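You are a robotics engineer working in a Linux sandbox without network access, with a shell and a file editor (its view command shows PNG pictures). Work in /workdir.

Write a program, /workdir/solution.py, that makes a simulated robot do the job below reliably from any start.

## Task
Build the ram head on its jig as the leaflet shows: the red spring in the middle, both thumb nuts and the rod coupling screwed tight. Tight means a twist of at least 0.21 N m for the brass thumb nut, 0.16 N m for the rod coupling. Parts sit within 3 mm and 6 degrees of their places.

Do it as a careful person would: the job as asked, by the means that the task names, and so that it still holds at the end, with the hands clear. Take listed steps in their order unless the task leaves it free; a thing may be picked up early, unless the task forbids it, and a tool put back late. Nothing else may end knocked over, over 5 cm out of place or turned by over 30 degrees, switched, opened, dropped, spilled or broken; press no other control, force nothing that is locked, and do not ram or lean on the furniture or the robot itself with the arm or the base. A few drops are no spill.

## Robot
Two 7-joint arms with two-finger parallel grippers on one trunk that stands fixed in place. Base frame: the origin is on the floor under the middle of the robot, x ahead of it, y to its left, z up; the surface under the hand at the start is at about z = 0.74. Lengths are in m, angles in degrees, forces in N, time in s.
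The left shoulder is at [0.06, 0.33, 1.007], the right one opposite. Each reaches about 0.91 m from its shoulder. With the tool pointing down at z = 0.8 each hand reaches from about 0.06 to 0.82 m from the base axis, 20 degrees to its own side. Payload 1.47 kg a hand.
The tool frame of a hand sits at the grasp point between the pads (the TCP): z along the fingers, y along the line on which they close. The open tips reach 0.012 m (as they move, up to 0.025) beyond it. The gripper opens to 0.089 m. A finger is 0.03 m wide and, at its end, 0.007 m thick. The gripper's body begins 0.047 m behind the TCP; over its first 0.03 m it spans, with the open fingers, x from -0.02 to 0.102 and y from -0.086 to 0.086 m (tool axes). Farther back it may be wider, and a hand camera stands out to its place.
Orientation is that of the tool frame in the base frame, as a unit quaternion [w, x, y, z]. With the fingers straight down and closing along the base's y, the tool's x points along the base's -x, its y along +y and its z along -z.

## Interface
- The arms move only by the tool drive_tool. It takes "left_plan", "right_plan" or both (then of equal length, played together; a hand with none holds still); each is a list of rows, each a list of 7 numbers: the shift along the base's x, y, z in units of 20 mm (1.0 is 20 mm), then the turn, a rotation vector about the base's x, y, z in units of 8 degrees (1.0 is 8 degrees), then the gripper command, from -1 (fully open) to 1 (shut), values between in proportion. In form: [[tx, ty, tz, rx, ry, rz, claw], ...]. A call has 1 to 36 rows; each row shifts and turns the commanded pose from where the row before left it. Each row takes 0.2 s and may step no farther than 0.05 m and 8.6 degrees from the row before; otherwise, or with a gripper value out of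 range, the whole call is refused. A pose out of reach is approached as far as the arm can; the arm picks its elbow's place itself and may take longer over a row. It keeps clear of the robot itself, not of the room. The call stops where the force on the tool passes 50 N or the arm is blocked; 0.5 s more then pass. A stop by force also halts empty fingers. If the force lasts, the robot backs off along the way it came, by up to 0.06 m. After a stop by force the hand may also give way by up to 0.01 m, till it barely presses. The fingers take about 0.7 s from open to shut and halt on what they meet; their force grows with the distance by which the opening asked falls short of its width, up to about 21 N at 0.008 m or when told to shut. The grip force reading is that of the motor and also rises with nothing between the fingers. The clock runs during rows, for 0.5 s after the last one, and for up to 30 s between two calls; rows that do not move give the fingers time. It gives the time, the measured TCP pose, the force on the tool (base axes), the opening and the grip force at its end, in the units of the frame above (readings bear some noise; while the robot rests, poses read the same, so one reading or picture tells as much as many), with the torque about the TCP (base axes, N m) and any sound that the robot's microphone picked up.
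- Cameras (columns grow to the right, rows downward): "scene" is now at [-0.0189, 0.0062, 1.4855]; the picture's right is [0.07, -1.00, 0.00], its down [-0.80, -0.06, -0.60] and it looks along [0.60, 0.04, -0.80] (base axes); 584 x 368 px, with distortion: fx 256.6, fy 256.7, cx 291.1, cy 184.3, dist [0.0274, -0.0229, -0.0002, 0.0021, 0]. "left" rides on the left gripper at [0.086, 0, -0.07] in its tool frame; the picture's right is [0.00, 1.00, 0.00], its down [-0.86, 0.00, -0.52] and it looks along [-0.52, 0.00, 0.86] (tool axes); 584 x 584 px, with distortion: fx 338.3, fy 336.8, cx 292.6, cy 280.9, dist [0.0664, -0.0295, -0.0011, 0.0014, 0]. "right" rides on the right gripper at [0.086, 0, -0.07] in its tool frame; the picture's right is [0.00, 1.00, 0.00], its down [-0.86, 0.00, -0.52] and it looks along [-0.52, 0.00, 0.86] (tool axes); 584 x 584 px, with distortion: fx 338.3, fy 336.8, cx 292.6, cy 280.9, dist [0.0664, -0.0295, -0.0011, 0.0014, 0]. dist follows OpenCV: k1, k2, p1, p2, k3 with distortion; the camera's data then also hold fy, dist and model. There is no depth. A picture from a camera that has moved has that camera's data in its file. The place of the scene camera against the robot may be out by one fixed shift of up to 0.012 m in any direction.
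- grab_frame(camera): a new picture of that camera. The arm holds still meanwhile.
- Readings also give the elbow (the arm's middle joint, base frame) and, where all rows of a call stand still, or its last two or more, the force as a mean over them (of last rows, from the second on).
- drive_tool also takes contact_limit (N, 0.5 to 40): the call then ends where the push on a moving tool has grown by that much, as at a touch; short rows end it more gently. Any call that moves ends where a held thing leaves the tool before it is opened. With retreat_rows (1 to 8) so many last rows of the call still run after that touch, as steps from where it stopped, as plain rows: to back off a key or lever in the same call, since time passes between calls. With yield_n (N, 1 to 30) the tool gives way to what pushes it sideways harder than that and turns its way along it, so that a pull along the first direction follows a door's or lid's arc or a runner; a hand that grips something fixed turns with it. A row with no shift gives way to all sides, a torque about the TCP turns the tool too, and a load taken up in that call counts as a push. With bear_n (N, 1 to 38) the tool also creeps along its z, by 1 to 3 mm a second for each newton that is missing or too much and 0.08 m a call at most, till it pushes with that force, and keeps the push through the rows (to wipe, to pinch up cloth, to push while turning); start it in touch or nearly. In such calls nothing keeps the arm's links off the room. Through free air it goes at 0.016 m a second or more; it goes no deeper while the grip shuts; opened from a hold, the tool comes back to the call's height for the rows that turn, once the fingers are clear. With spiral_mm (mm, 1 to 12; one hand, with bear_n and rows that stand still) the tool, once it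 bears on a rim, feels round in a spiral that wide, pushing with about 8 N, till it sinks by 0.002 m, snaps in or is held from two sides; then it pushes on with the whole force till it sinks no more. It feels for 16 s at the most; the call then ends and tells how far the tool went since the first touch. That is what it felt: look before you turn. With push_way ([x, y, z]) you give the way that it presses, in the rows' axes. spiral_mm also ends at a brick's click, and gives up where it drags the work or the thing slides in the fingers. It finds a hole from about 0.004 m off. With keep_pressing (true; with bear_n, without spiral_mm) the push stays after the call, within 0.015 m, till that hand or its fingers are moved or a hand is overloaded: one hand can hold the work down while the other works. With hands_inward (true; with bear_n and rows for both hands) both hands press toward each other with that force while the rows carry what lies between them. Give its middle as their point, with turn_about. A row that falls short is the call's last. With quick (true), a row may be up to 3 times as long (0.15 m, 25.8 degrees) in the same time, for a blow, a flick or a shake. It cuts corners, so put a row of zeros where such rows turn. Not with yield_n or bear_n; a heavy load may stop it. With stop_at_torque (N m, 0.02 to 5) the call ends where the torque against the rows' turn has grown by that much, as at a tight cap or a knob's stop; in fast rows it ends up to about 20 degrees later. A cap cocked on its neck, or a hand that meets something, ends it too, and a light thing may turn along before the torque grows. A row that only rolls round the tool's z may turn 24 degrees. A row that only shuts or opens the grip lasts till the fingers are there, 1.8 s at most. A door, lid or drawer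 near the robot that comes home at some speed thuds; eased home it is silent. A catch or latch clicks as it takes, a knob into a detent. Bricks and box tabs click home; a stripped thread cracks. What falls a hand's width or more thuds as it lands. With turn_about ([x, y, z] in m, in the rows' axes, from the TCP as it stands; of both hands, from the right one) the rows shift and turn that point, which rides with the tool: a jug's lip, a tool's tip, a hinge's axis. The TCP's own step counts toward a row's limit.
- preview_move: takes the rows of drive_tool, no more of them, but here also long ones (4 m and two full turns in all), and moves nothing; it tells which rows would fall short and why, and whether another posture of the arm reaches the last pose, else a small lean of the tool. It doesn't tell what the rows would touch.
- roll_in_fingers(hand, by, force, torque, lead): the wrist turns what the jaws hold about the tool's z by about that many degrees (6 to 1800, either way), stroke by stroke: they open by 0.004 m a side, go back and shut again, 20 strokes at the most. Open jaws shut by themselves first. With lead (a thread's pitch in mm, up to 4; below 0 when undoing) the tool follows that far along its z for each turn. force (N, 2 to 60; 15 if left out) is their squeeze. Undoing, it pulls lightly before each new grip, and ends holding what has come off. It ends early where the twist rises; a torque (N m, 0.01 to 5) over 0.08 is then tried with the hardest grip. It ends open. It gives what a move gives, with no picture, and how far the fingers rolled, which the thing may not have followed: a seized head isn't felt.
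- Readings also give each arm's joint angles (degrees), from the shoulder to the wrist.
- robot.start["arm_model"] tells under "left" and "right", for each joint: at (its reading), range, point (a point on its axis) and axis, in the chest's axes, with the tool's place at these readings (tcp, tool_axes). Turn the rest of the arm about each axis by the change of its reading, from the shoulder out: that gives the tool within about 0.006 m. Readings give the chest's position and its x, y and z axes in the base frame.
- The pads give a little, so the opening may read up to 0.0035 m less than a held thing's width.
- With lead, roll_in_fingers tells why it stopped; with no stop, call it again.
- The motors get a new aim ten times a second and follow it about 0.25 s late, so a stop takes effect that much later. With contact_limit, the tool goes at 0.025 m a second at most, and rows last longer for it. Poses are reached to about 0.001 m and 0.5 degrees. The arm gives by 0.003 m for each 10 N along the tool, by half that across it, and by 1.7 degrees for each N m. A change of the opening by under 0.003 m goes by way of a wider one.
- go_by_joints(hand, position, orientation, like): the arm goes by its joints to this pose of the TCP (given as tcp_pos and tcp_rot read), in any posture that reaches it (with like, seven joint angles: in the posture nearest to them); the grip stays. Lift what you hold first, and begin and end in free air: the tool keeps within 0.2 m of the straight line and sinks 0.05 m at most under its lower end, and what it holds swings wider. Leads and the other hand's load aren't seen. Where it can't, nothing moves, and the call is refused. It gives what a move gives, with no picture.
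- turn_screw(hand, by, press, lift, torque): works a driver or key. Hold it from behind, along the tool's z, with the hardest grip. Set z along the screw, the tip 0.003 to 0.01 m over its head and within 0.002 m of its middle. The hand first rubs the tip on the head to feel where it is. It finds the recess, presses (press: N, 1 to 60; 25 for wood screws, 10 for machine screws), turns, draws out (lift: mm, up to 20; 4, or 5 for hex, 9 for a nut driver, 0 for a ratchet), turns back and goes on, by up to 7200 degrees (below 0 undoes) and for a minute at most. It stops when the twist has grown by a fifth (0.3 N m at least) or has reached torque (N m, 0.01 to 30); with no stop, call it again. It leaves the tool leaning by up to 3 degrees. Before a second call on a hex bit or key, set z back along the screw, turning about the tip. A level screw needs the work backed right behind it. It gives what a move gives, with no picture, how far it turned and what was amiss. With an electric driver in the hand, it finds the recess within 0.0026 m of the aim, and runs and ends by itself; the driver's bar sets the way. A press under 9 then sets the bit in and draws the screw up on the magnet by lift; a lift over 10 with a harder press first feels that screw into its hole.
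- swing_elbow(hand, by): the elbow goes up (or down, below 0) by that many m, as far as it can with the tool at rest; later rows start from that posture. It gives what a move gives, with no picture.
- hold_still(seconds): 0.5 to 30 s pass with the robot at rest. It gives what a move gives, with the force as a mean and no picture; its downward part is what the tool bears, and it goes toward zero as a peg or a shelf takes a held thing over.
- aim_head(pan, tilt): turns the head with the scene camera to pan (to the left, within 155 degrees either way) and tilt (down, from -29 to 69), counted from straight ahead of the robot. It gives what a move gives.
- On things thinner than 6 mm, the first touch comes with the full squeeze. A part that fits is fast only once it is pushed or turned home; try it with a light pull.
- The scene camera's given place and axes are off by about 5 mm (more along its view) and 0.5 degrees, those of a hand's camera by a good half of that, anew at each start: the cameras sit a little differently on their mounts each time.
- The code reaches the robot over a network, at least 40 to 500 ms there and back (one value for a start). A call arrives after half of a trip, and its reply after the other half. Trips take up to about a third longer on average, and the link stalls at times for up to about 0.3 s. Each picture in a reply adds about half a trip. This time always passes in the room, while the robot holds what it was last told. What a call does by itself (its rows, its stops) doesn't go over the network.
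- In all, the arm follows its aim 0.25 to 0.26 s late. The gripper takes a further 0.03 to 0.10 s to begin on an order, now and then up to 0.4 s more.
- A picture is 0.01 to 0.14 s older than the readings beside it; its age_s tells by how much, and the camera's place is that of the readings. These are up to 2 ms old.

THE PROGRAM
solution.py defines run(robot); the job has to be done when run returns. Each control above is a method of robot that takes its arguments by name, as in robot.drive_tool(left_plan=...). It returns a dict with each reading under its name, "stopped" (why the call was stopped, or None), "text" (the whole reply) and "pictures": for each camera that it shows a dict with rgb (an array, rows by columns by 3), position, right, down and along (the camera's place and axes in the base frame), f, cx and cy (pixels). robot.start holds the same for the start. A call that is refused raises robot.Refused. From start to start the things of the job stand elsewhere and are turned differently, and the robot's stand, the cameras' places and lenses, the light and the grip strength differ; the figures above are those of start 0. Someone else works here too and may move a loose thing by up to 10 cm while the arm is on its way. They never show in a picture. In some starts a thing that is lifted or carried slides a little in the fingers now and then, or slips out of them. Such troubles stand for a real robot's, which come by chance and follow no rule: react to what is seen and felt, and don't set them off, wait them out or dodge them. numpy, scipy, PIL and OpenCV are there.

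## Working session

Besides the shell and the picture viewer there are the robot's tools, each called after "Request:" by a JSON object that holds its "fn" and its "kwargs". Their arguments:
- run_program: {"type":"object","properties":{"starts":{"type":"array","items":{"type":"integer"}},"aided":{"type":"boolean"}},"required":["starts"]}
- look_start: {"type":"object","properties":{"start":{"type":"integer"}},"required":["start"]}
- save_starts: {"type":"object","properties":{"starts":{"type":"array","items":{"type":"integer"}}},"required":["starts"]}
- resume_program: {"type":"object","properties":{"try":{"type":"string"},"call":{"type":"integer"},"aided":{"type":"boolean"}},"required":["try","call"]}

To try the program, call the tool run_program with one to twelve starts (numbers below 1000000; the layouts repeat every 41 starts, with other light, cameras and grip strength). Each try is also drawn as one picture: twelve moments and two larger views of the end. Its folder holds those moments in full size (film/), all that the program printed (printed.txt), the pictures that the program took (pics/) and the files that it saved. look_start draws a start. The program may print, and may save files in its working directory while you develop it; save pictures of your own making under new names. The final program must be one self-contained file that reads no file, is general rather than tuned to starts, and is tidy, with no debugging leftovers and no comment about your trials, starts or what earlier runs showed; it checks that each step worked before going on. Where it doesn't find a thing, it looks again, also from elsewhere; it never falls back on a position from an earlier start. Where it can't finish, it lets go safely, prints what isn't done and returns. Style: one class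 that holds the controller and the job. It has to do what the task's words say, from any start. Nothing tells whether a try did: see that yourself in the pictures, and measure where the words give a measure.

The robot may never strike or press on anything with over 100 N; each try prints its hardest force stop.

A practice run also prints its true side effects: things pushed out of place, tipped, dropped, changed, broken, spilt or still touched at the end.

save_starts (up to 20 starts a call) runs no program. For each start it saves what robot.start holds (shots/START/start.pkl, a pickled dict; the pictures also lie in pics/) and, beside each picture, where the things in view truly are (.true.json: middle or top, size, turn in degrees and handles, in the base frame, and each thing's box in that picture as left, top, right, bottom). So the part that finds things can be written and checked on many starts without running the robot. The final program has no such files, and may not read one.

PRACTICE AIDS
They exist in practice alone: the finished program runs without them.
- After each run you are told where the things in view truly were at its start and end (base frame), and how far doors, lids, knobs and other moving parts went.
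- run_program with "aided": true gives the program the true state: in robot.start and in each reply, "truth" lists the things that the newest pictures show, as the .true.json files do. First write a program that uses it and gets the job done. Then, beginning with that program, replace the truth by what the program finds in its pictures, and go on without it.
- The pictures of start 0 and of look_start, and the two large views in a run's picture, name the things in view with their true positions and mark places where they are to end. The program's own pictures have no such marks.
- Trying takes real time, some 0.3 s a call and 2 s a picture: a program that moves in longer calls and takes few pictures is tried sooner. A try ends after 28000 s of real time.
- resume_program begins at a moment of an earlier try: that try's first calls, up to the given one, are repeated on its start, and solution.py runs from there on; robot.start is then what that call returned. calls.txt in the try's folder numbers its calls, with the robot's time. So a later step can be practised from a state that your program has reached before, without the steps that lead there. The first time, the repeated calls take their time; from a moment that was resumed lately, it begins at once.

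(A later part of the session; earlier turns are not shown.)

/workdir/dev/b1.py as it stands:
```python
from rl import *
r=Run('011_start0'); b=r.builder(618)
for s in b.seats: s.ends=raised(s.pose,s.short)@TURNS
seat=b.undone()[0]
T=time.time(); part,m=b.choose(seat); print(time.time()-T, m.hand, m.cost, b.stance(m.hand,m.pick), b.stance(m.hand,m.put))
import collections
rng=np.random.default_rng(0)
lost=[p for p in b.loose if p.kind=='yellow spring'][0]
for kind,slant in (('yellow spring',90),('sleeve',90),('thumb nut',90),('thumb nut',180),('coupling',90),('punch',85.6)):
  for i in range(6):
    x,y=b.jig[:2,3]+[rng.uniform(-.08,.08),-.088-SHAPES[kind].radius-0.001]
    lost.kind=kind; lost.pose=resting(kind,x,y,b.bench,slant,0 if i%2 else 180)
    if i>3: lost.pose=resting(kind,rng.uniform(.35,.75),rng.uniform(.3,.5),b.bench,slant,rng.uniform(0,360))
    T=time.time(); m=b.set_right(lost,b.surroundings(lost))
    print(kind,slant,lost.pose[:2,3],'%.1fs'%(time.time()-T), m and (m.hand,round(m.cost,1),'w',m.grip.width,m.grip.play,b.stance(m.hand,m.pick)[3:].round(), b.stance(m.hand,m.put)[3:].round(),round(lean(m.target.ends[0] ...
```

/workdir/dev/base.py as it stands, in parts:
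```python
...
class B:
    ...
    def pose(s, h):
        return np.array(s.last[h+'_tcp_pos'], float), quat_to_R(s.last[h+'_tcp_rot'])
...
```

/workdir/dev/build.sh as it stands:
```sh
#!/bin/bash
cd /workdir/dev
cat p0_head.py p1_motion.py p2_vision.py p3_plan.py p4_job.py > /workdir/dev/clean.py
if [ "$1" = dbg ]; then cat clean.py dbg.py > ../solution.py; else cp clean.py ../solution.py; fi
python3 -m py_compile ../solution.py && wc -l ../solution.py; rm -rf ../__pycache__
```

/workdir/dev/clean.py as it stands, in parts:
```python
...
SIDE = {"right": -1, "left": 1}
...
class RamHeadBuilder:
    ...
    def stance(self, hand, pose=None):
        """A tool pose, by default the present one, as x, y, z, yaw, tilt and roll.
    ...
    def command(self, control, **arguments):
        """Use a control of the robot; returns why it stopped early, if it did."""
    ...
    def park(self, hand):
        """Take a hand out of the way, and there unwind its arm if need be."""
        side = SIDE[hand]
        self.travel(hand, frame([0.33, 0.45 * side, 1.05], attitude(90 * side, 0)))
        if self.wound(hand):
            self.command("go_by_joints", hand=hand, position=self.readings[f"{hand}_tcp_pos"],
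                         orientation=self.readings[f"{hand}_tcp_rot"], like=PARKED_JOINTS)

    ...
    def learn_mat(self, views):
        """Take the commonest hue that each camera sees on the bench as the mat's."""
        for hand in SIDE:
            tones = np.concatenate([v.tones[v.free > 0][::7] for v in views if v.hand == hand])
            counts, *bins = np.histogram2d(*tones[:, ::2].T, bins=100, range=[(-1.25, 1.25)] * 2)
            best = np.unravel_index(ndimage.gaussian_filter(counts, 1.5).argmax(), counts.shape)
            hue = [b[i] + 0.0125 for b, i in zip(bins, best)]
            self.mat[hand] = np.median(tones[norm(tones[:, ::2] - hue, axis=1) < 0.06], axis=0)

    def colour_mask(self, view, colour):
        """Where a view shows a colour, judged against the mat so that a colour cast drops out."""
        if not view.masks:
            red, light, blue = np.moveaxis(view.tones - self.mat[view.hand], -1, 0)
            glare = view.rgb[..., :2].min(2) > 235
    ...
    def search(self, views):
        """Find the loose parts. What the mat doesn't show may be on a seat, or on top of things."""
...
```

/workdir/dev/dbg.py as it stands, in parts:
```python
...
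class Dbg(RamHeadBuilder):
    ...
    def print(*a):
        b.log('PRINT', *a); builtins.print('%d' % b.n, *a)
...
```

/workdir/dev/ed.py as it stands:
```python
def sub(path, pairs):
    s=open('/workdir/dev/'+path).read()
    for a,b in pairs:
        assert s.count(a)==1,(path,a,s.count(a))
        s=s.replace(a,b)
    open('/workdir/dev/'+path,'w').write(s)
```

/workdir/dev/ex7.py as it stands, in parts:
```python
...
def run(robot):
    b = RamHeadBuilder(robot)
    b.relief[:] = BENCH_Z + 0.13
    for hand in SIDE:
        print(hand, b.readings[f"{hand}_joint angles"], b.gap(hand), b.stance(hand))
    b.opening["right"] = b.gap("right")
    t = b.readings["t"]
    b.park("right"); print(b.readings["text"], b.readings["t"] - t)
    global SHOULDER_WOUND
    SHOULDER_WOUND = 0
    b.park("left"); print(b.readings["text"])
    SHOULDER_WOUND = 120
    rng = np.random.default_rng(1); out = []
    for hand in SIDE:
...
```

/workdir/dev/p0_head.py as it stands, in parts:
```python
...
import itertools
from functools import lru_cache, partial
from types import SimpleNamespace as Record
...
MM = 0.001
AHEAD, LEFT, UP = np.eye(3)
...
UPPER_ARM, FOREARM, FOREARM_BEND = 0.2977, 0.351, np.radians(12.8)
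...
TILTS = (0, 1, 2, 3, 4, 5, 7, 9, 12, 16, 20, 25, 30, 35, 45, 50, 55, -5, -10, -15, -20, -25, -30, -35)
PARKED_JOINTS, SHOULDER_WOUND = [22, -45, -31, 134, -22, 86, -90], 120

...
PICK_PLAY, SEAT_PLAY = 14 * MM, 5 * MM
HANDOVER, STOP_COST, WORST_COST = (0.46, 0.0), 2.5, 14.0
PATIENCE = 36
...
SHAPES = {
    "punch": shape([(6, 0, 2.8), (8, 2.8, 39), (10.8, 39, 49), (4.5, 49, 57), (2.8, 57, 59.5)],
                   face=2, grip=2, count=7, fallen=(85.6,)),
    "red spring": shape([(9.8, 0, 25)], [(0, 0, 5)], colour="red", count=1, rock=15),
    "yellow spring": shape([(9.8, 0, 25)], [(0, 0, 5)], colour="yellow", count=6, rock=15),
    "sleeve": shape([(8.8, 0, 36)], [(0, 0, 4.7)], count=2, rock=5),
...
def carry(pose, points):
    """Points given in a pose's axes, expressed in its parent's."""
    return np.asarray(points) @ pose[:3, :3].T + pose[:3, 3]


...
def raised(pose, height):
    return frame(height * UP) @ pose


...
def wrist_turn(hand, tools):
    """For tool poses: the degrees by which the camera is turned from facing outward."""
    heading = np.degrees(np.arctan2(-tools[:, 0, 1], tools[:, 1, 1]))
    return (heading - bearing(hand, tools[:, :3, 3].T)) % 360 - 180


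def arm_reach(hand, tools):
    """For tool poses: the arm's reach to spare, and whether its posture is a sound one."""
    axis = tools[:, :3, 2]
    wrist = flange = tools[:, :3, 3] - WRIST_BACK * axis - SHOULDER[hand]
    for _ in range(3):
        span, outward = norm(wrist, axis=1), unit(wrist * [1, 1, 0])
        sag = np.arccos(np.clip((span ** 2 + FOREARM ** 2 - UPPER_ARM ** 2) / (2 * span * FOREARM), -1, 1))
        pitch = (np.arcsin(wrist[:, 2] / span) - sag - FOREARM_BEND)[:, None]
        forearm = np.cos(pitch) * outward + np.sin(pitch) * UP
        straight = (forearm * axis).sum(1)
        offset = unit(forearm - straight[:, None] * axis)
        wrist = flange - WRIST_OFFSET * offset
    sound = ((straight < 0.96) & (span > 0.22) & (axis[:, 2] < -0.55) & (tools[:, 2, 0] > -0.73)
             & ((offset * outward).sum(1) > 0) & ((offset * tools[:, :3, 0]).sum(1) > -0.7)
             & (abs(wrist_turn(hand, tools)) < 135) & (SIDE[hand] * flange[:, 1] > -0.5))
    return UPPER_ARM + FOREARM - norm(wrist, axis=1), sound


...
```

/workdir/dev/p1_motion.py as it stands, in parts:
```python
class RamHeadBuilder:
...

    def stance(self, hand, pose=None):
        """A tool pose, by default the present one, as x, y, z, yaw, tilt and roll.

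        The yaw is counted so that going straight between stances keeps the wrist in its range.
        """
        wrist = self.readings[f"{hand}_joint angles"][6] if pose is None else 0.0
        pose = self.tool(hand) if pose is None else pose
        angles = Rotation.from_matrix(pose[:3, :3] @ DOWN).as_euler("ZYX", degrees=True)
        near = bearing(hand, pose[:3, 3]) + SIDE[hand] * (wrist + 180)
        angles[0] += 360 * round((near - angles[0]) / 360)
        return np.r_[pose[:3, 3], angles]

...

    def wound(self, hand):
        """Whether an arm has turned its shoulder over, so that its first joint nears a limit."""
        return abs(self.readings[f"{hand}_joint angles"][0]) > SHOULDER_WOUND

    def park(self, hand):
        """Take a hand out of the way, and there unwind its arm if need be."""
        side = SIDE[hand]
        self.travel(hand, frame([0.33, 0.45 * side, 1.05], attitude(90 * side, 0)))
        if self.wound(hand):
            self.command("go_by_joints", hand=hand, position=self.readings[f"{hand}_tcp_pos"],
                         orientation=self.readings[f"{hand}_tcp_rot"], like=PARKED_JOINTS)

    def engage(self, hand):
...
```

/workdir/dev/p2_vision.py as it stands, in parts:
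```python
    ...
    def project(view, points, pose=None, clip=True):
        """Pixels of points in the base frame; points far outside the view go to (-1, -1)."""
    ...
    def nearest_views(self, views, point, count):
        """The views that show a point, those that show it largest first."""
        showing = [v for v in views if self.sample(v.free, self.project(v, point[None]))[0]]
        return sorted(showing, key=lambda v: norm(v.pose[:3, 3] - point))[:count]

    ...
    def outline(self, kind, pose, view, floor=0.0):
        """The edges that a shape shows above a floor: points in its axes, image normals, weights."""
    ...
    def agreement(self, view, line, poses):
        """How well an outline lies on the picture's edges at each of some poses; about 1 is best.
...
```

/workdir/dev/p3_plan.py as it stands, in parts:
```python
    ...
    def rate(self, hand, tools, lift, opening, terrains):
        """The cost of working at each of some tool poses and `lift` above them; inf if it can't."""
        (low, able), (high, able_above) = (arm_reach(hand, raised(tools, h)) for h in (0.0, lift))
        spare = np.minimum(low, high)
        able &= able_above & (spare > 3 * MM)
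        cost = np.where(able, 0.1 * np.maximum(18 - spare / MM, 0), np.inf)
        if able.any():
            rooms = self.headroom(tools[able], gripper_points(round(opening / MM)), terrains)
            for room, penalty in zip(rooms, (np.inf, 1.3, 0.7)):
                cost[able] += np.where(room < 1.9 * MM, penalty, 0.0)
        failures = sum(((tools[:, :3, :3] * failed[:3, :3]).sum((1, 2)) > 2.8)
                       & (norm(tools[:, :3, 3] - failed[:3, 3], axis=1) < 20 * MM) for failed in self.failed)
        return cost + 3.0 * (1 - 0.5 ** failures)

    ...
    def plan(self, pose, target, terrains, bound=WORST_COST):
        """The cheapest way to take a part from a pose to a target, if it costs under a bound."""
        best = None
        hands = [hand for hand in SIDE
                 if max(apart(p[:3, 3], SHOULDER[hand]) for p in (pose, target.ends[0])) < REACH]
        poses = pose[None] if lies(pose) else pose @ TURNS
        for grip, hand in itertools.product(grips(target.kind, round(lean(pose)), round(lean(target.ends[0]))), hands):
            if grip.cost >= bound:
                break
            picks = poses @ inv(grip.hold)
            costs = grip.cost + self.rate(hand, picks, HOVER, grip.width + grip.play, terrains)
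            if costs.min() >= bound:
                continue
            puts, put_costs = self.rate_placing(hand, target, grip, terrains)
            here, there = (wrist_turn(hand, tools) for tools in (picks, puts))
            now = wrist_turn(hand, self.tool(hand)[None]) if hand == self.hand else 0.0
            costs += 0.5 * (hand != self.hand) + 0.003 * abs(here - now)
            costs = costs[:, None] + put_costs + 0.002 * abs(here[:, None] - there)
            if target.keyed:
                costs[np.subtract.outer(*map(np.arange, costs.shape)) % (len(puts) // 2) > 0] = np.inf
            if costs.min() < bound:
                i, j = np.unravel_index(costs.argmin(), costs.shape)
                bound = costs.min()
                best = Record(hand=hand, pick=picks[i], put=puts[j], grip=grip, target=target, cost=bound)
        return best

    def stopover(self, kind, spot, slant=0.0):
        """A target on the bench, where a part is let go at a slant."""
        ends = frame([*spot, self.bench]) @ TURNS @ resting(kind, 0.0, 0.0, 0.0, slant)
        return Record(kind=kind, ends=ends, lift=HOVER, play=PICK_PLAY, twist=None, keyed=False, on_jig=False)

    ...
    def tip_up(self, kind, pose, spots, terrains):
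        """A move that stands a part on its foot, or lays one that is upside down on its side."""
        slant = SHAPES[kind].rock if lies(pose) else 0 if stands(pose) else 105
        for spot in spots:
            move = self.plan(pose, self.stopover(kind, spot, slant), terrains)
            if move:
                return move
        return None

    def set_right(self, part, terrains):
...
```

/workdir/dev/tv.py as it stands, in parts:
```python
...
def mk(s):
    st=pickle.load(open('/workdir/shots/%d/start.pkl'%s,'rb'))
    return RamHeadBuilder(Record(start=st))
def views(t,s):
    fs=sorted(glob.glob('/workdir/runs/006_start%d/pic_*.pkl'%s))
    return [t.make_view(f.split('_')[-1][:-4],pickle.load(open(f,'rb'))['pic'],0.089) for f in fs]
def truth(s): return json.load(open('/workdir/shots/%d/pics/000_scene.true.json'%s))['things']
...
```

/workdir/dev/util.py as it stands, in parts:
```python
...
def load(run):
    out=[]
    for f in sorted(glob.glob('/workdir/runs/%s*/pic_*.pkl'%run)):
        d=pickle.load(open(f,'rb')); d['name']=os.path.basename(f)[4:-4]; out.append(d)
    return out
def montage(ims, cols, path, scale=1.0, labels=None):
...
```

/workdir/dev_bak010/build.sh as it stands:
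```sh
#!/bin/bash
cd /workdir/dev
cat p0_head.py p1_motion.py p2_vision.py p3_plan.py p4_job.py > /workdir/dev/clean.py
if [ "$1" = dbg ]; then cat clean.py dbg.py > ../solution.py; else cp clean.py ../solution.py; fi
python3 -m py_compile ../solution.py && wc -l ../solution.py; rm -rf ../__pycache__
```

```bash
cd /workdir
cd dev; python3 - <<'E'
s=open('ex7.py').read()
a=s.index('    b.opening["right"]'); b=s.index('    rng =')
s=s[:a]+'''    for hand in SIDE:
        b.park(hand); print(hand, 'parked', b.readings[f"{hand}_joint angles"], b.readings[f"{hand}_elbow"])
        for like in ([170, 60, 150, 134, -22, 86, -90], [-150, 49, 144, 134, -26, 89, -85]):
            try:
                t = b.readings["t"]
                b.command("go_by_joints", hand=hand, position=b.readings[f"{hand}_tcp_pos"], orientation=b.readings[f"{hand}_tcp_rot"], like=like)
                print('wound', b.readings[f"{hand}_joint angles"], b.readings[f"{hand}_elbow"], b.readings["t"] - t); t = b.readings["t"]
                b.park(hand)
                print('unwound', b.readings[f"{hand}_joint angles"], b.readings[f"{hand}_elbow"], b.stance(hand), b.readings["stopped"], b.readings["t"] - t)
            except robot.Refused as e: print('refused', e)
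'''+s[b:]
open('ex7.py','w').write(s)
E
./build.sh; cat clean.py ex7.py > ../solution.py
```

```text
1503 ../solution.py
```

Request:
{"fn": "run_program", "kwargs": {"starts": [0], "aided": true}}

```text
start 0: the program ran to its end; ended at 184 s after 395 calls; force stops 0; side effects: none; picture: runs/013_start0/film.png
truly, at the start (base frame, m): ram punch middle [0.378, 0.167, 0.77], turned 39.0 degrees; red spring middle [0.48, -0.247, 0.752], turned -73.0 degrees; ram punch middle [0.76, 0.34, 0.77], turned -134.0 degrees; yellow spring middle [0.419, -0.339, 0.752], turned -77.0 degrees; ram punch middle [0.35, 0.078, 0.77], turned -73.0 degrees; yellow spring middle [0.62, -0.168, 0.752], turned -89.0 degrees; ram punch middle [0.573, -0.152, 0.77], turned -156.0 degrees; yellow spring middle [0.501, -0.153, 0.752], turned -85.0 degrees; ram punch middle [0.45, 0.39, 0.77], turned -47.0 degrees; yellow spring middle [0.492, -0.323, 0.752], turned -111.0 degrees; ram punch middle [0.488, -0.004, 0.77], turned 3.0 degrees; yellow spring middle [0.489, -0.098, 0.752], turned -97.0 degrees; ram punch middle [0.65, 0.424, 0.77], turned -135.0 degrees; yellow spring middle [0.562, -0.273, 0.752], turned 54.0 degrees; ram back plate middle [0.732, 0.213, 0.76], turned -179.0 degrees; spacer sleeve middle [0.553, -0.44, 0.758], turned -83.0 degrees
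truly, at the end (base frame, m): ram punch middle [0.378, 0.167, 0.77], turned 39.0 degrees; red spring middle [0.48, -0.247, 0.752], turned -73.0 degrees; ram punch middle [0.76, 0.34, 0.77], turned -134.0 degrees; yellow spring middle [0.419, -0.339, 0.752], turned -77.0 degrees; ram punch middle [0.35, 0.078, 0.77], turned -73.0 degrees; yellow spring middle [0.62, -0.168, 0.752], turned -89.0 degrees; ram punch middle [0.573, -0.152, 0.77], turned -156.0 degrees; yellow spring middle [0.501, -0.153, 0.752], turned -85.0 degrees; ram punch middle [0.45, 0.39, 0.77], turned -47.0 degrees; yellow spring middle [0.492, -0.323, 0.752], turned -111.0 degrees; ram punch middle [0.488, -0.004, 0.77], turned 3.0 degrees; yellow spring middle [0.489, -0.098, 0.752], turned -97.0 degrees; ram punch middle [0.65, 0.424, 0.77], turned -135.0 degrees; yellow spring middle [0.562, -0.273, 0.752], turned 54.0 degrees; ram back plate middle [0.732, 0.213, 0.76], turned -179.0 degrees; spacer sleeve middle [0.553, -0.44, 0.758], turned -83.0 degrees
right [35.7, -8.6, 4.5, 106.0, 0.7, 82.6, -139.9] 0.0891 [ 0.3887 -0.047   1.0905  0.      0.      0.    ]
left [73.4, -41.1, -39.7, 119.7, -24.9, 93.8, -140.4] 0.0886 [0.385      0.2569     1.1004     0.11459152 0.         0.        ]
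right parked [1.4, -38.9, -18.6, 135.3, -11.6, 82.4, -101.9] [-0.0848, -0.3487, 1.2662]
refused it found no way there; nothing moved
wound [-144.7, 52.1, 141.5, 133.4, -29.3, 91.4, -81.9] [-0.0888, -0.4743, 1.2187] 4.8999999999999995
unwound [21.1, -44.3, -31.1, 134.1, -21.1, 86.2, -90.8] [-0.09, -0.4182, 1.2491] [ 3.30200000e-01 -4.50400000e-01  1.04970000e+00 -9.00001719e+01
  8.10403282e-02 -2.43121876e-01] None 6.4
left parked [32.6, -50.2, -37.2, 133.4, -27.4, 90.2, -83.6] [-0.0906, 0.4639, 1.2276]
refused it found no way there; nothing moved
wound [-144.2, 51.8, 141.4, 133.0, -29.1, 91.6, -81.7] [-0.087, 0.4753, 1.223] 5.700000000000003
unwound [21.1, -44.3, -31.1, 134.0, -21.1, 86.3, -90.6] [-0.0895, 0.4171, 1.246] [3.30400000e-01 4.50500000e-01 1.05050000e+00 9.01622539e+01
 2.43006520e-01 8.13847745e-02] None 6.099999999999998
[23.8, 7.6, -9.5, 110.7, 1.4, 61.7, 14.0]
[24.2, 8.3, -9.9, 109.9, 1.7, 62.4, 13.6]
every row is in reach
```

```bash
cd /workdir/dev; grep -E "drive right.*\[ *0\.3[23][0-9]* +-0\.4[45]" ../runs/011_start2/log.txt | sed 's/  */ /g' | cut -c1-170; cat > b3.py <<'E'
from rl import *
out=pickle.load(open('/workdir/runs/013_start0/prev.pkl','rb'))
import collections
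C=collections.Counter()
for hand,goal,g,text in out:
    ok='every row' in text
    spare,sound=arm_reach(hand,goal[None])
    axis=goal[:3,2]
    C[(round(g[4]),bool(sound[0]),ok)]+=1
    if not ok: print(hand,g[:2].round(2),'wt %.0f tilt %.0f spare %.0f'%(wrist_turn(hand,goal[None])[0],g[4],spare[0]*1000),sound[0],text[:170])
for k in sorted(C): print(k,C[k])
E
python3 b3.py | cut -c1-260 | tail -90
```

```text
 20 33.1 . drive right 14 [ 0.33 -0.45 1.0491] [-90. 0.1 0.2] gap 0.0887 F [-0.6, 0.7, -0.4] J [-26, -36, 1, 136, 1, 81, -115] E [-0.06 -0.27 1.27] 
 64 137.7 . drive right 16 [ 0.3316 -0.4497 1.0504] [-90.2 0. 0.2] gap 0.0887 F [-0.3, -0.9, 0.4] J [-128, 63, 137, 132, -38, 100, -70] E [-0.06 -0.54 1.17] 
 151 300.0 . drive right 14 [ 0.3305 -0.451 1.0492] [-89.8 -0. 0.2] gap 0.0887 F [0.3, 0.5, 0.2] J [-149, 49, 144, 134, -27, 89, -85] E [-0.09 -0.45 1.23] 
 253 488.1 . drive right 20 [ 0.3316 -0.4509 1.0488] [-90. 0.2 0.3] gap 0.036 F [-0.6, -0.1, 0.0] J [18, -43, -30, 134, -20, 85, -92] E [-0.09 -0.41 1.25] 
 288 602.5 . drive right 14 [ 0.3306 -0.4488 1.0503] [-90.2 -0.1 0.1] gap 0.0356 F [0.3, -0.4, -0.4] J [49, -61, -43, 132, -37, 98, -72] E [-0.07 -0.53 1.19] 
 379 819.4 . drive right 18 [ 0.3295 -0.4499 1.0497] [-89.8 -0.1 0.2] gap 0.0882 F [0.3, -0.3, -0.4] J [58, -69, -44, 131, -42, 106, -65] E [-0.05 -0.57 1.15] 
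 497 1048.2 . drive right 14 [ 0.3312 -0.4508 1.0492] [-89.8 -0.1 0.1] gap 0.0883 F [0.3, -0.3, -0.8] J [74, -83, -42, 128, -50, 120, -53] E [ 0.02 -0.62 1.08] 
 581 1214.4 . drive right 14 [ 0.3299 -0.4494 1.0508] [-89.8 0.1 0.2] gap 0.0886 F [0.6, -0.8, 0.2] J [76, -84, -41, 128, -50, 121, -52] E [ 0.02 -0.62 1.08] 
 661 1371.1 . drive right 14 [ 0.3302 -0.4497 1.0505] [-90.1 0. 0.5] gap 0.0889 F [0.2, 0.1, 0.2] J [74, -82, -42, 129, -50, 119, -53] E [ 0.01 -0.61 1.08] 
 742 1538.9 . drive right 14 [ 0.3292 -0.4498 1.0514] [-90. -0.2 0.2] gap 0.0884 F [-1.3, -0.1, 0.6] J [73, -82, -42, 129, -49, 119, -53] E [ 0.01 -0.61 1.09] 
 814 1717.6 . drive right 14 [ 0.3307 -0.4499 1.0476] [-90. 0.2 0.2] gap 0.0405 F [-0.7, 0.5, 0.8] J [81, -88, -40, 128, -52, 126, -48] E [ 0.04 -0.62 1.06] 
 880 1983.2 . drive right 14 [ 0.33 -0.4488 1.0491] [-89.6 -0.1 0.2] gap 0.0412 F [-0.3, 0.9, -0.9] J [88, -94, -37, 127, -54, 133, -43] E [ 0.08 -0.63 1.03] 
 933 2220.5 . drive right 12 [ 0.7179 -0.2843 0.8363] [-179.9 -0.5 0.2] gap 0.0439 F [0.7, 0.1, -0.5] J [146, -85, -84, 67, -87, 98, 34] E [ 0.33 -0.45 1.04] 
 937 2226.3 . drive right 1 {'contact_limit': 6} [ 0.7179 -0.282 0.7695] [-179.9 -0.2 -0.5] gap 0.0439 F [0.5, 0.4, -0.6] J [145, -90, -88, 70, -90, 91, 34] E [ 0.33 -0.4
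 938 2227.6 . drive right 1 [ 0.7179 -0.2822 0.7693] [-179.9 -0.2 -0.5] gap 0.0297 F [-0.1, 0.7, -0.2] J [145, -90, -89, 70, -90, 91, 34] E [ 0.33 -0.45 1.01] 
 939 2229.2 . drive right 4 [ 0.7176 -0.2832 0.8386] [-179.9 -0.3 -0.5] foot [ 7. -353.2 69.3] gap 0.0297 F [0.8, -0.6, -2.0] J [146, -85, -84, 67, -87, 98, 34] E [ 0.33 
 948 2246.5 . drive right 14 [ 0.3292 -0.4513 1.0492] [-90. 0.3 0.2] gap 0.0439 F [-0.1, 0.1, -0.1] J [96, -99, -32, 126, -56, 140, -37] E [ 0.12 -0.62 1. ] 
 998 2473.9 . drive right 2 [ 0.3302 -0.45 1.0502] [-90. 0.2 0. ] gap 0.0439 F [0.7, 0.3, 0.2] J [96, -98, -33, 125, -56, 140, -37] E [ 0.12 -0.62 1.01] 
left [0.34 0.31] wt 3 tilt 50 spare 508 False left hand would fall short: row 7 (row 7: the arm would meet the robot's body; short by 0.014 m and 3.0 degrees; no clear posture reaches the last pose from here; it does
(-35, False, True) 12
(-35, True, True) 32
(-25, False, True) 10
(-25, True, True) 43
(40, False, True) 33
(40, True, True) 15
(45, False, True) 34
(45, True, True) 15
(50, False, False) 1
(50, False, True) 39
(50, True, True) 10
(56, False, True) 77
(56, True, True) 13
(62, False, True) 47
```

```bash
cd /workdir/dev; cat > e5.py <<'E'
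from ed import sub
sub('p0_head.py',[
('''    """For tool poses: the arm's reach to spare, and whether its posture is a sound one."""''',
 '''    """For tool poses: the arm's reach to spare, and a cost for its posture (inf if it has none)."""'''),
('''    sound = ((straight < 0.96) & (span > 0.22) & (axis[:, 2] < -0.55) & (tools[:, 2, 0] > -0.73)
             & ((offset * outward).sum(1) > 0) & ((offset * tools[:, :3, 0]).sum(1) > -0.7)
             & (abs(wrist_turn(hand, tools)) < 135) & (SIDE[hand] * flange[:, 1] > -0.5))
    return UPPER_ARM + FOREARM - norm(wrist, axis=1), sound
''','''    able = ((span > 0.22) & (axis[:, 2] < -0.55) & (tools[:, 2, 0] > -0.73)
            & (abs(wrist_turn(hand, tools)) < 135) & (SIDE[hand] * flange[:, 1] > -0.5))
    bent_back = (straight > 0.96) | ((offset * outward).sum(1) < 0)
    strain = 3.0 * bent_back + 5.0 * np.maximum(-(offset * tools[:, :3, 0]).sum(1) - 0.7, 0)
    return UPPER_ARM + FOREARM - norm(wrist, axis=1), np.where(able, strain, np.inf)
'''),
])
sub('p3_plan.py',[
('''        (low, able), (high, able_above) = (arm_reach(hand, raised(tools, h)) for h in (0.0, lift))
        spare = np.minimum(low, high)
        able &= able_above & (spare > 3 * MM)
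        cost = np.where(able, 0.1 * np.maximum(18 - spare / MM, 0), np.inf)
''','''        spares, strains = zip(*(arm_reach(hand, raised(tools, height)) for height in (0.0, lift)))
        spare = np.min(spares, 0) / MM
        cost = np.where(spare > 3, np.max(strains, 0) + 0.1 * np.maximum(18 - spare, 0), np.inf)
        able = cost < np.inf
'''),
('''        for spot in spots:
            move = self.plan(pose, self.stopover(kind, spot, slant), terrains)
            if move:
                return move
        return None
''','''        best = None
        for spot in spots:
            best = self.plan(pose, self.stopover(kind, spot, slant), terrains, best.cost - 0.3 if best else TIP_COST) or best
        return best
'''),
])
sub('p0_head.py',[("HANDOVER, STOP_COST, WORST_COST = (0.46, 0.0), 2.5, 14.0","HANDOVER, STOP_COST, TIP_COST, WORST_COST = (0.46, 0.0), 2.5, 11.0, 14.0")])
sub('p1_motion.py',[
('''        wrist = self.readings[f"{hand}_joint angles"][6] if pose is None else 0.0
''','''        forearm, bend, roll = self.joints(hand)[4:]
        wrist = roll + forearm * max(np.cos(np.radians(bend)), 0.0) if pose is None else 0.0
'''),
('''    def stance(self''','''    def joints(self, hand):
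        return np.array(self.readings[f"{hand}_joint angles"])

    def stance(self'''),
('''    def wound(self, hand):
        """Whether an arm has turned its shoulder over, so that its first joint nears a limit."""
        return abs(self.readings[f"{hand}_joint angles"][0]) > SHOULDER_WOUND

    def park(self, hand):
        """Take a hand out of the way, and there unwind its arm if need be."""
''','''    def park(self, hand):
        """Take a hand out of the way, and there bring its elbow back up if it has wandered."""
'''),
('''        if self.wound(hand):
            self.command("go_by_joints", hand=hand, position=self.readings[f"{hand}_tcp_pos"],
                         orientation=self.readings[f"{hand}_tcp_rot"], like=PARKED_JOINTS)
''','''        if not -70 < self.joints(hand)[0] - PARKED_JOINTS[0] < 20:
            with suppress(self.robot.Refused):
                self.command("go_by_joints", hand=hand, position=self.readings[f"{hand}_tcp_pos"],
                             orientation=self.readings[f"{hand}_tcp_rot"], like=PARKED_JOINTS)
'''),
('''        if self.wound(hand):
            self.park(hand)''','''        if abs(self.joints(hand)[0]) > SHOULDER_WOUND:
            self.park(hand)'''),
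])
sub('p0_head.py',[("from functools","from contextlib import suppress\nfrom functools"),
("[22, -45, -31, 134, -22, 86, -90], 120","[0, -39, -18, 135, -11, 82, -102], 125")])
sub('p1_motion.py',[("if not -70 < self.joints(hand)[0] - PARKED_JOINTS[0] < 20:","if abs(self.joints(hand)[0] - PARKED_JOINTS[0]) > 35:")])
E
python3 e5.py; ./build.sh; python3 b1.py
```

```text
1505 ../solution.py
1.0535075664520264 right 7.990027963501237 [   0.6308   -0.1475    0.7736 -196.2323  -30.        0.    ] [   0.4021    0.0065    0.7731 -200.       45.       -0.    ]
yellow spring 90 [ 0.6438 -0.1287] 4.8s ('right', np.float64(3.2), 'w', np.float64(0.025), 0.014, array([-270.,    0.,    0.]), array([-250.,    0.,    0.]), 90, 33)
yellow spring 90 [ 0.5601 -0.1287] 4.3s ('left', np.float64(2.5), 'w', np.float64(0.025), 0.014, array([90.,  0.,  0.]), array([100.,   0.,   0.]), 90, 33)
yellow spring 90 [ 0.5485 -0.1287] 4.6s ('left', np.float64(2.4), 'w', np.float64(0.025), 0.014, array([90.,  0.,  0.]), array([90.,  0.,  0.]), 90, 33)
yellow spring 90 [ 0.5196 -0.1287] 4.9s ('left', np.float64(2.4), 'w', np.float64(0.025), 0.014, array([90.,  0.,  0.]), array([100.,   0.,   0.]), 90, 33)
yellow spring 90 [0.7167 0.4337] 1.1s ('left', np.float64(4.0), 'w', np.float64(0.019600000000000003), 0.014, array([263.,  55.,   0.]), array([220., -20.,   0.]), 15, 36)
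yellow spring 90 [0.7115 0.463 ] 3.6s ('left', np.float64(0.0), 'w', np.float64(0.019600000000000003), 0.014, array([181.,   0.,   0.]), array([130.,   0.,   0.]), 90, 33)
sleeve 90 [ 0.6846 -0.1277] 4.2s ('right', np.float64(4.1), 'w', np.float64(0.036000000000000004), 0.014, array([-270.,  -10.,    0.]), array([-250.,  -10.,   -0.]), 90, 30)
sleeve 90 [ 0.5168 -0.1277] 3.9s ('left', np.float64(3.7), 'w', np.float64(0.036000000000000004), 0.014, array([90., -5.,  0.]), array([120.,  -5.,   0.]), 90, 30)
sleeve 90 [ 0.6642 -0.1277] 5.1s ('right', np.float64(4.1), 'w', np.float64(0.036000000000000004), 0.014, array([-270.,  -10.,    0.]), array([-250.,  -10.,   -0.]), 90, 30)
sleeve 90 [ 0.5395 -0.1277] 3.8s ('left', np.float64(3.7), 'w', np.float64(0.036000000000000004), 0.014, array([90., -5.,  0.]), array([120.,  -5.,   0.]), 90, 30)
sleeve 90 [0.5825 0.3515] 1.1s ('left', np.float64(9.1), 'w', np.float64(0.0176), 0.014, array([152.,  50.,   0.]), array([100., -35.,   0.]), 5, 36)
sleeve 90 [0.4105 0.4485] 1.9s ('left', np.float64(0.3), 'w', np.float64(0.0176), 0.014, array([233.,   0.,   0.]), array([170.,   0.,   0.]), 90, 30)
thumb nut 90 [ 0.6384 -0.1323] 5.3s ('right', np.float64(2.0), 'w', np.float64(0.016), 0.014, array([-270.,    0.,    0.]), array([-250.,    0.,    0.]), 90, 33)
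thumb nut 90 [ 0.5803 -0.1323] 3.8s ('left', np.float64(1.4), 'w', np.float64(0.016), 0.014, array([90.,  0.,  0.]), array([100.,   0.,   0.]), 90, 33)
thumb nut 90 [ 0.6995 -0.1323] 4.6s ('right', np.float64(1.9), 'w', np.float64(0.016), 0.014, array([-90.,   0.,   0.]), array([-60.,   0.,   0.]), 90, 33)
thumb nut 90 [ 0.6759 -0.1323] 4.3s ('right', np.float64(1.9), 'w', np.float64(0.016), 0.014, array([-90.,   0.,   0.]), array([-60.,   0.,   0.]), 90, 33)
thumb nut 90 [0.6182 0.4309] 0.7s ('left', np.float64(4.2), 'w', np.float64(0.0268), 0.014, array([140.,  45.,   0.]), array([ 80., -30.,  -0.]), 15, 36)
thumb nut 90 [0.6425 0.3953] 0.3s ('left', np.float64(4.1), 'w', np.float64(0.0268), 0.014, array([112.,  55.,   0.]), array([ 60., -20.,   0.]), 15, 36)
thumb nut 180 [ 0.6072 -0.1323] 0.6s ('right', np.float64(5.4), 'w', np.float64(0.0268), 0.014, array([-90.,  55.,  -0.]), array([-60., -20.,  -0.]), 105, 36)
thumb nut 180 [ 0.6718 -0.1323] 0.3s ('right', np.float64(5.2), 'w', np.float64(0.0268), 0.014, array([-90.,  55.,   0.]), array([-60., -20.,  -0.]), 105, 36)
thumb nut 180 [ 0.6789 -0.1323] 0.3s ('right', np.float64(5.2), 'w', np.float64(0.0268), 0.014, array([-90.,  55.,  -0.]), array([-60., -20.,  -0.]), 105, 36)
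thumb nut 180 [ 0.5867 -0.1323] 0.5s ('right', np.float64(5.6), 'w', np.float64(0.0268), 0.014, array([-90.,  55.,   0.]), array([-60., -20.,  -0.]), 105, 36)
thumb nut 180 [0.4787 0.4189] 0.5s ('left', np.float64(5.6), 'w', np.float64(0.0268), 0.014, array([112.,  55.,   0.]), array([ 50., -20.,  -0.]), 105, 36)
thumb nut 180 [0.7061 0.3454] 0.1s ('left', np.float64(4.6), 'w', np.float64(0.0268), 0.014, array([124.,  55.,   0.]), array([ 80., -20.,   0.]), 105, 36)
coupling 90 [ 0.5519 -0.1339] 6.1s ('left', np.float64(0.9), 'w', np.float64(0.03), 0.014, array([180.,   0.,   0.]), array([180.,   0.,   0.]), 90, 36)
coupling 90 [ 0.6537 -0.1339] 6.6s ('right', np.float64(1.8), 'w', np.float64(0.034), 0.014, array([-90.,   0.,   0.]), array([-60.,   0.,   0.]), 90, 36)
coupling 90 [ 0.6644 -0.1339] 6.4s ('right', np.float64(1.8), 'w', np.float64(0.034), 0.014, array([-90.,   0.,   0.]), array([-60.,   0.,   0.]), 90, 36)
coupling 90 [ 0.5587 -0.1339] 5.4s ('left', np.float64(1.2), 'w', np.float64(0.034), 0.014, array([90.,  0.,  0.]), array([90.,  0.,  0.]), 90, 36)
coupling 90 [0.3681 0.3599] 1.2s ('left', np.float64(3.2), 'w', np.float64(0.03), 0.014, array([234., -35.,   0.]), array([180.,  35.,   0.]), 20, 36)
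coupling 90 [0.66   0.3432] 0.3s ('left', np.float64(3.9), 'w', np.float64(0.03), 0.014, array([199., -15.,   0.]), array([220.,  55.,  -0.]), 20, 36)
punch 85.6 [ 0.638  -0.1297] 3.2s ('right', np.float64(3.4), 'w', np.float64(0.059500000000000004), 0.014, array([-270.,    0.,    0.]), array([-250.,    0.,    0.]), 86, 31)
punch 85.6 [ 0.5173 -0.1297] 3.1s ('left', np.float64(2.7), 'w', np.float64(0.059500000000000004), 0.014, array([90.,  0., -0.]), array([110.,   0.,  -0.]), 86, 31)
punch 85.6 [ 0.5878 -0.1297] 3.2s ('left', np.float64(2.7), 'w', np.float64(0.059500000000000004), 0.014, array([90.,  0.,  0.]), array([90.,  0.,  0.]), 86, 31)
punch 85.6 [ 0.5784 -0.1297] 3.5s ('right', np.float64(3.4), 'w', np.float64(0.059500000000000004), 0.014, array([-270.,    0.,   -0.]), array([-250.,    0.,   -0.]), 86, 31)
punch 85.6 [0.5778 0.3555] 0.7s ('left', np.float64(5.2), 'w', np.float64(0.0216), 0.014, array([159., -30.,   0.]), array([60., 56., -0.]), 0, 36)
punch 85.6 [0.3528 0.4452] 0.2s ('left', np.float64(4.4), 'w', np.float64(0.0216), 0.014, array([154., -35.,   0.]), array([70., 51., -0.]), 0, 36)
```

```bash
cd /workdir/dev; cat tv.py | head -60; cat util.py | head -60
```

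```text
import sys, json, time; sys.path.insert(0,'/workdir/dev')
from util import *
np.set_printoptions(suppress=True,precision=4,linewidth=170)
os.system('cd /workdir/dev; cat p0_head.py p1_motion.py p2_vision.py p3_plan.py p4_job.py > clean.py')
from clean import *
def mk(s):
    st=pickle.load(open('/workdir/shots/%d/start.pkl'%s,'rb'))
    return RamHeadBuilder(Record(start=st))
def views(t,s):
    fs=sorted(glob.glob('/workdir/runs/006_start%d/pic_*.pkl'%s))
    return [t.make_view(f.split('_')[-1][:-4],pickle.load(open(f,'rb'))['pic'],0.089) for f in fs]
def truth(s): return json.load(open('/workdir/shots/%d/pics/000_scene.true.json'%s))['things']
def errs(t,s):
    th=truth(s); E=[]
    for f in t.loose:
        p=carry(f.pose,SHAPES[f.kind].height/2*UP); n=min(th,key=lambda a:apart(a['centre'],p))
        if apart(n['centre'],p)<0.015: E.append((p-n['centre'])*1000)
    E=np.array(E); print('   err mean',E.mean(0).round(2),'rms',np.sqrt((E**2).mean(0)).round(2),'max',abs(E).max(0).round(1))
def mapimg(t):
    h=t.terrain()-t.bench
    im=cv2.applyColorMap((np.sqrt(np.clip(h/0.28,0,1))*255).astype(np.uint8),cv2.COLORMAP_TURBO)[:,:,::-1].copy()
    im[~t.on_mat]//=2
    return cv2.resize(im[::-1,::-1],None,fx=0.5,fy=0.5,interpolation=cv2.INTER_AREA)
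if __name__=='__main__':
  for s in map(int,sys.argv[1:]):
    t=mk(s); V=views(t,s); T=[time.time()]
    t.scan=lambda: V[:6]+V[10:16]
    it=iter(V[6:10]+V[16:]); t.view_jig=lambda *a: next(it)
    def acc(c,least,f=t.accept):
        f(c,least)
        if least!=0.4: print('   rej',least,[(x.kind[:6],round(x.score,2),round(lean(x.pose)),carry(x.pose,0.03*UP)[:2].round(3).tolist()) for x in sorted(c,key=lambda c:-c.score) if not any(x is p for p in t.loose) and (lean(x.pose)>45 or not any(apart(x.pose[:3,3],p.pose[:3,3])<0.015 for p in t.loose))][:7])
    t.accept=acc
    t.survey(); print(s,t.jig[:3,3],'%.0f s'%(time.time()-T[0])); errs(t,s)
    print('   missing',{k:t.missing(k) for k in PARTS if t.missing(k)})
    print('   accepted',{k:[(round(p.score,2),)+((round(lean(p.pose)),) if lean(p.pose)>1 else ()) for p in t.loose if p.kind==k] for k in PARTS})
    cv2.imwrite('/tmp/map%d.png'%s,mapimg(t)[:,:,::-1])
    del t.accept,t.scan,t.view_jig
    pickle.dump(t.__dict__,open('/tmp/state%d.pkl'%s,'wb'))
import numpy as np, cv2, pickle, glob, os
from scipy.spatial.transform import Rotation as Rot
def load(run):
    out=[]
    for f in sorted(glob.glob('/workdir/runs/%s*/pic_*.pkl'%run)):
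        d=pickle.load(open(f,'rb')); d['name']=os.path.basename(f)[4:-4]; out.append(d)
    return out
def montage(ims, cols, path, scale=1.0, labels=None):
    ims=[cv2.resize(np.ascontiguousarray(i),None,fx=scale,fy=scale,interpolation=cv2.INTER_AREA if scale<1 else cv2.INTER_CUBIC) for i in ims]
    h=max(i.shape[0] for i in ims); w=max(i.shape[1] for i in ims)
    rows=(len(ims)+cols-1)//cols
    M=np.zeros((rows*h,cols*w,3),np.uint8)
    for k,i in enumerate(ims):
        if i.ndim==2: i=cv2.cvtColor(i,cv2.COLOR_GRAY2RGB)
        i=i.copy()
        cv2.putText(i,str(labels[k] if labels is not None else k),(3,16),0,0.55,(255,255,0),2)
        M[k//cols*h:k//cols*h+i.shape[0],k%cols*w:k%cols*w+i.shape[1]]=i
    cv2.imwrite(path,M[:,:,::-1])
```

```bash
cd /workdir/dev; sed -i 's/t.survey(); print/t.search=t.find_parts; t.survey(); print/; s/del t.accept,t.scan,t.view_jig/del t.accept,t.scan,t.view_jig,t.search/' tv.py; sed -i "s/((round(lean(p.pose)),) if lean(p.pose)>1 else ())/((round(lean(p.pose)),) if lean(p.pose)>1 else ())+((round((carry(p.pose,part_points(k))[:,2].min()-t.bench)*1000,1),) if abs(carry(p.pose,part_points(k))[:,2].min()-t.bench)>1e-4 else ())/" tv.py; export OMP_NUM_THREADS=1; (python3 tv.py 2 7 8 > /tmp/o1 2>&1 &  python3 tv.py 14 15 18 > /tmp/o2 2>&1; wait); cat /tmp/o1 /tmp/o2 | sed 's/np.float64//g' | cut -c1-420
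```

```text
Traceback (most recent call last):
  File "/workdir/dev/tv.py", line 5, in <module>
    from clean import *
SyntaxError: source code string cannot contain null bytes
   rej 0.3 [('back p', 0.16, 0, [0.919, 0.461]), ('back p', 0.14, 0, [0.935, 0.482]), ('back p', 0.09, 0, [0.897, -0.72]), ('back p', 0.06, 0, [0.955, -0.475]), ('back p', 0.06, 0, [0.957, 0.681])]
   rej 0.33 [('sleeve', 0.21, 0, [0.662, 0.193]), ('coupli', 0.11, 0, [0.565, 0.203])]
   rej 0.3 [('punch', 0.64, 86, [0.551, 0.09]), ('punch', 0.64, 86, [0.551, 0.09]), ('punch', 0.64, 86, [0.551, 0.09]), ('punch', 0.64, 86, [0.551, 0.09]), ('punch', 0.59, 89, [0.551, 0.091]), ('punch', 0.36, 86, [0.552, 0.089]), ('punch', 0.36, 86, [0.552, 0.101])]
14 [ 0.6095 -0.0295  0.7406] 61 s
   err mean [-0.17 -0.09  0.73] rms [0.68 0.74 0.8 ] max [1.7 1.3 1.1]
   missing {}
   accepted {'punch': [(0.57,), (0.56,), (0.54,), (0.5,), (0.45,), (0.43,), (0.65, 86)], 'red spring': [(0.83,)], 'yellow spring': [(0.82,), (0.81,), (0.8,), (0.79,), (0.76,), (0.71,)], 'sleeve': [(0.63,), (0.6,)], 'back plate': [(0.54,)], 'thumb nut': [(0.73,), (0.66,)], 'coupling': [(0.53,)]}
   rej 0.3 [('back p', 0.15, 0, [0.922, 0.413]), ('back p', 0.13, 0, [0.939, 0.397]), ('back p', 0.12, 0, [0.936, 0.429]), ('back p', 0.06, 0, [0.948, -0.54])]
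   rej 0.33 [('coupli', 0.15, 0, [0.519, 0.154]), ('coupli', 0.14, 0, [0.568, 0.198]), ('coupli', 0.12, 0, [0.568, 0.243])]
   rej 0.3 [('punch', 0.71, 86, [0.518, 0.039]), ('punch', 0.71, 86, [0.518, 0.039]), ('punch', 0.7, 86, [0.518, 0.039]), ('punch', 0.37, 86, [0.518, 0.038]), ('punch', 0.36, 86, [0.518, 0.039]), ('punch', 0.32, 86, [0.518, 0.04]), ('punch', 0.31, 86, [0.518, 0.039])]
15 [ 0.6102 -0.0801  0.7399] 56 s
   err mean [0.22 0.03 0.01] rms [0.43 0.74 0.34] max [1.1 1.6 0.4]
   missing {}
   accepted {'punch': [(0.58,), (0.49,), (0.49,), (0.48,), (0.46,), (0.45,), (0.71, 86)], 'red spring': [(0.83,)], 'yellow spring': [(0.81,), (0.8,), (0.8,), (0.77,), (0.77,), (0.71,)], 'sleeve': [(0.67,), (0.63,)], 'back plate': [(0.61,)], 'thumb nut': [(0.73,), (0.69,)], 'coupling': [(0.54,)]}
   rej 0.3 [('back p', 0.15, 0, [0.938, 0.378]), ('back p', 0.15, 0, [0.924, 0.363]), ('back p', 0.11, 0, [0.902, 0.371]), ('back p', 0.06, 0, [0.954, -0.588])]
   rej 0.33 [('thumb ', 0.48, 180, [0.665, -0.343]), ('punch', 0.32, 0, [0.672, 0.28]), ('coupli', 0.14, 0, [0.566, 0.192])]
   rej 0.3 [('punch', 0.54, 86, [0.486, -0.098]), ('punch', 0.53, 86, [0.486, -0.097]), ('punch', 0.49, 86, [0.486, -0.096]), ('thumb ', 0.48, 180, [0.665, -0.343]), ('punch', 0.39, 86, [0.488, -0.095]), ('punch', 0.38, 86, [0.475, -0.096]), ('punch', 0.37, 86, [0.485, -0.099])]
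18 [ 0.6105 -0.1294  0.7405] 59 s
   err mean [0.65 0.15 0.62] rms [1.12 0.62 0.71] max [1.6 1.2 1. ]
   missing {}
   accepted {'punch': [(0.46,), (0.46,), (0.4,), (0.39,), (0.36,), (0.54, 86), (0.32,)], 'red spring': [(0.71,)], 'yellow spring': [(0.81,), (0.8,), (0.8,), (0.79,), (0.74,), (0.71,)], 'sleeve': [(0.69,), (0.64,)], 'back plate': [(0.52,)], 'thumb nut': [(0.76,), (0.66,)], 'coupling': [(0.51,)]}
```

```bash
cd /workdir/dev; export OMP_NUM_THREADS=1; python3 tv.py 2 7 8 2>&1 | sed 's/np.float64//g' | cut -c1-420; cat > b4.py <<'E'
from tv import *
s=18; t=mk(s); t.__dict__.update(pickle.load(open('/tmp/state%d.pkl'%s,'rb'))); V=views(t,s)
def overlay(t,v,kind,pose,half=45,k=3,draw=True):
    c=t.project(v,carry(pose,[SHAPES[kind].height*0.6*UP]))[0]
    M=np.float32([[k,0,-k*(c[0]-half)],[0,k,-k*(c[1]-half)]])
    im=cv2.warpAffine(v.rgb,M,(int(2*half*k),int(2*half*k)),flags=cv2.INTER_CUBIC)
    if draw:
        for p in t.project(v,carry(pose,t.outline(kind,pose,v).points)): cv2.circle(im,tuple(np.rint(M@[*p,1]).astype(int)),0,(255,0,255),-1)
    return im
ims=[];L=[]
for p in [p for p in t.loose if p.kind=='punch'][3:]:
    print(p.pose[:3,3],p.score)
    for v in t.nearest_views(V,p.pose[:3,3]+0.05*UP,4):
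        ims.append(overlay(t,v,'punch',p.pose)); L.append('%.2f'%t.agreement(v,t.outline('punch',p.pose,v),p.pose[None])[0])
montage(ims,4,'/tmp/m.png',labels=L)
print([ (a['centre']) for a in truth(s) if 'punch' in a['name']])
E
python3 b4.py
```

```text
   rej 0.3 [('back p', 0.19, 0, [0.967, -0.635]), ('back p', 0.18, 0, [0.958, -0.628]), ('back p', 0.17, 0, [0.957, -0.656]), ('back p', 0.15, 0, [0.948, -0.683]), ('back p', 0.14, 0, [0.95, -0.648])]
   rej 0.33 [('thumb ', 0.32, 180, [0.742, -0.208]), ('punch', 0.12, 0, [0.32, -0.079]), ('punch', 0.12, 0, [0.321, 0.098]), ('punch', 0.09, 0, [0.322, 0.608]), ('punch', 0.05, 0, [0.321, -0.1])]
   rej 0.3 [('punch', 0.67, 86, [0.653, 0.192]), ('punch', 0.66, 86, [0.653, 0.192]), ('punch', 0.66, 86, [0.653, 0.192]), ('punch', 0.64, 86, [0.653, 0.192]), ('punch', 0.36, 86, [0.653, 0.191]), ('punch', 0.36, 86, [0.653, 0.191]), ('punch', 0.36, 86, [0.654, 0.203])]
2 [0.7101 0.0704 0.7396] 58 s
   err mean [-0.09 -0.04 -0.47] rms [0.57 1.03 1.21] max [1.  1.7 4.6]
   missing {}
   accepted {'punch': [(0.59,), (0.51,), (0.5,), (0.5,), (0.48,), (0.4,), (0.67, 86)], 'red spring': [(0.79,)], 'yellow spring': [(0.78,), (0.77,), (0.74,), (0.71,), (0.69,), (0.64,)], 'sleeve': [(0.7,), (0.63,)], 'back plate': [(0.67,)], 'thumb nut': [(0.72,), (0.69,)], 'coupling': [(0.46,)]}
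   rej 0.3 [('back p', 0.14, 0, [0.976, -0.108]), ('back p', 0.11, 0, [0.976, -0.062]), ('back p', 0.07, 0, [0.973, -0.307]), ('back p', 0.07, 0, [0.98, 0.009]), ('back p', 0.06, 0, [0.981, -0.029])]
   rej 0.33 [('punch', 0.12, 0, [0.323, -0.096]), ('punch', 0.12, 0, [0.323, 0.079]), ('punch', 0.11, 0, [0.323, -0.075]), ('punch', 0.01, 0, [0.899, 0.018])]
   rej 0.3 [('punch', 0.12, 0, [0.323, -0.096]), ('punch', 0.12, 0, [0.323, 0.079]), ('punch', 0.11, 0, [0.323, -0.075]), ('punch', 0.01, 0, [0.899, 0.018])]
7 [ 0.7098 -0.0793  0.7408] 63 s
   err mean [0.32 0.62 0.79] rms [0.47 0.8  0.93] max [0.9 1.5 1.3]
   missing {}
   accepted {'punch': [(0.65,), (0.63,), (0.54,), (0.53,), (0.51,), (0.48,), (0.47,)], 'red spring': [(0.76,)], 'yellow spring': [(0.79,), (0.79,), (0.77,), (0.76,), (0.76,), (0.73,)], 'sleeve': [(0.72,), (0.65,)], 'back plate': [(0.67, (-1.6))], 'thumb nut': [(0.71,), (0.64,)], 'coupling': [(0.53,)]}
   rej 0.3 [('back p', 0.17, 0, [0.976, 0.417]), ('back p', 0.08, 0, [0.948, 0.042]), ('back p', 0.07, 0, [0.983, -0.275])]
   rej 0.33 [('yellow', 0.15, 0, [0.659, -0.529])]
   rej 0.3 [('yellow', 0.15, 0, [0.659, -0.529])]
8 [ 0.6595 -0.0797  0.7408] 73 s
   err mean [-0.19  0.53  0.94] rms [0.39 0.75 1.  ] max [0.8 1.5 1.3]
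   missing {}
   accepted {'punch': [(0.6,), (0.58,), (0.56,), (0.55,), (0.55,), (0.48,), (0.42,)], 'red spring': [(0.79,)], 'yellow spring': [(0.8,), (0.8,), (0.79,), (0.79,), (0.77,), (0.73,)], 'sleeve': [(0.69,), (0.62,)], 'back plate': [(0.64,)], 'thumb nut': [(0.7,), (0.66,)], 'coupling': [(0.54,)]}
[0.5559 0.2429 0.7405] 0.39314276852567626
[0.5698 0.3189 0.7405] 0.3554504166685288
[ 0.5154 -0.0939  0.7482] 0.5413762800420865
[0.6716 0.2798 0.7405] 0.3169961762406006
[[0.345, 0.235, 0.77], [0.556, 0.242, 0.77], [0.569, 0.318, 0.77], [0.487, -0.097, 0.75], [0.477, 0.132, 0.77], [0.451, -0.053, 0.77], [0.672, 0.28, 0.77]]
```

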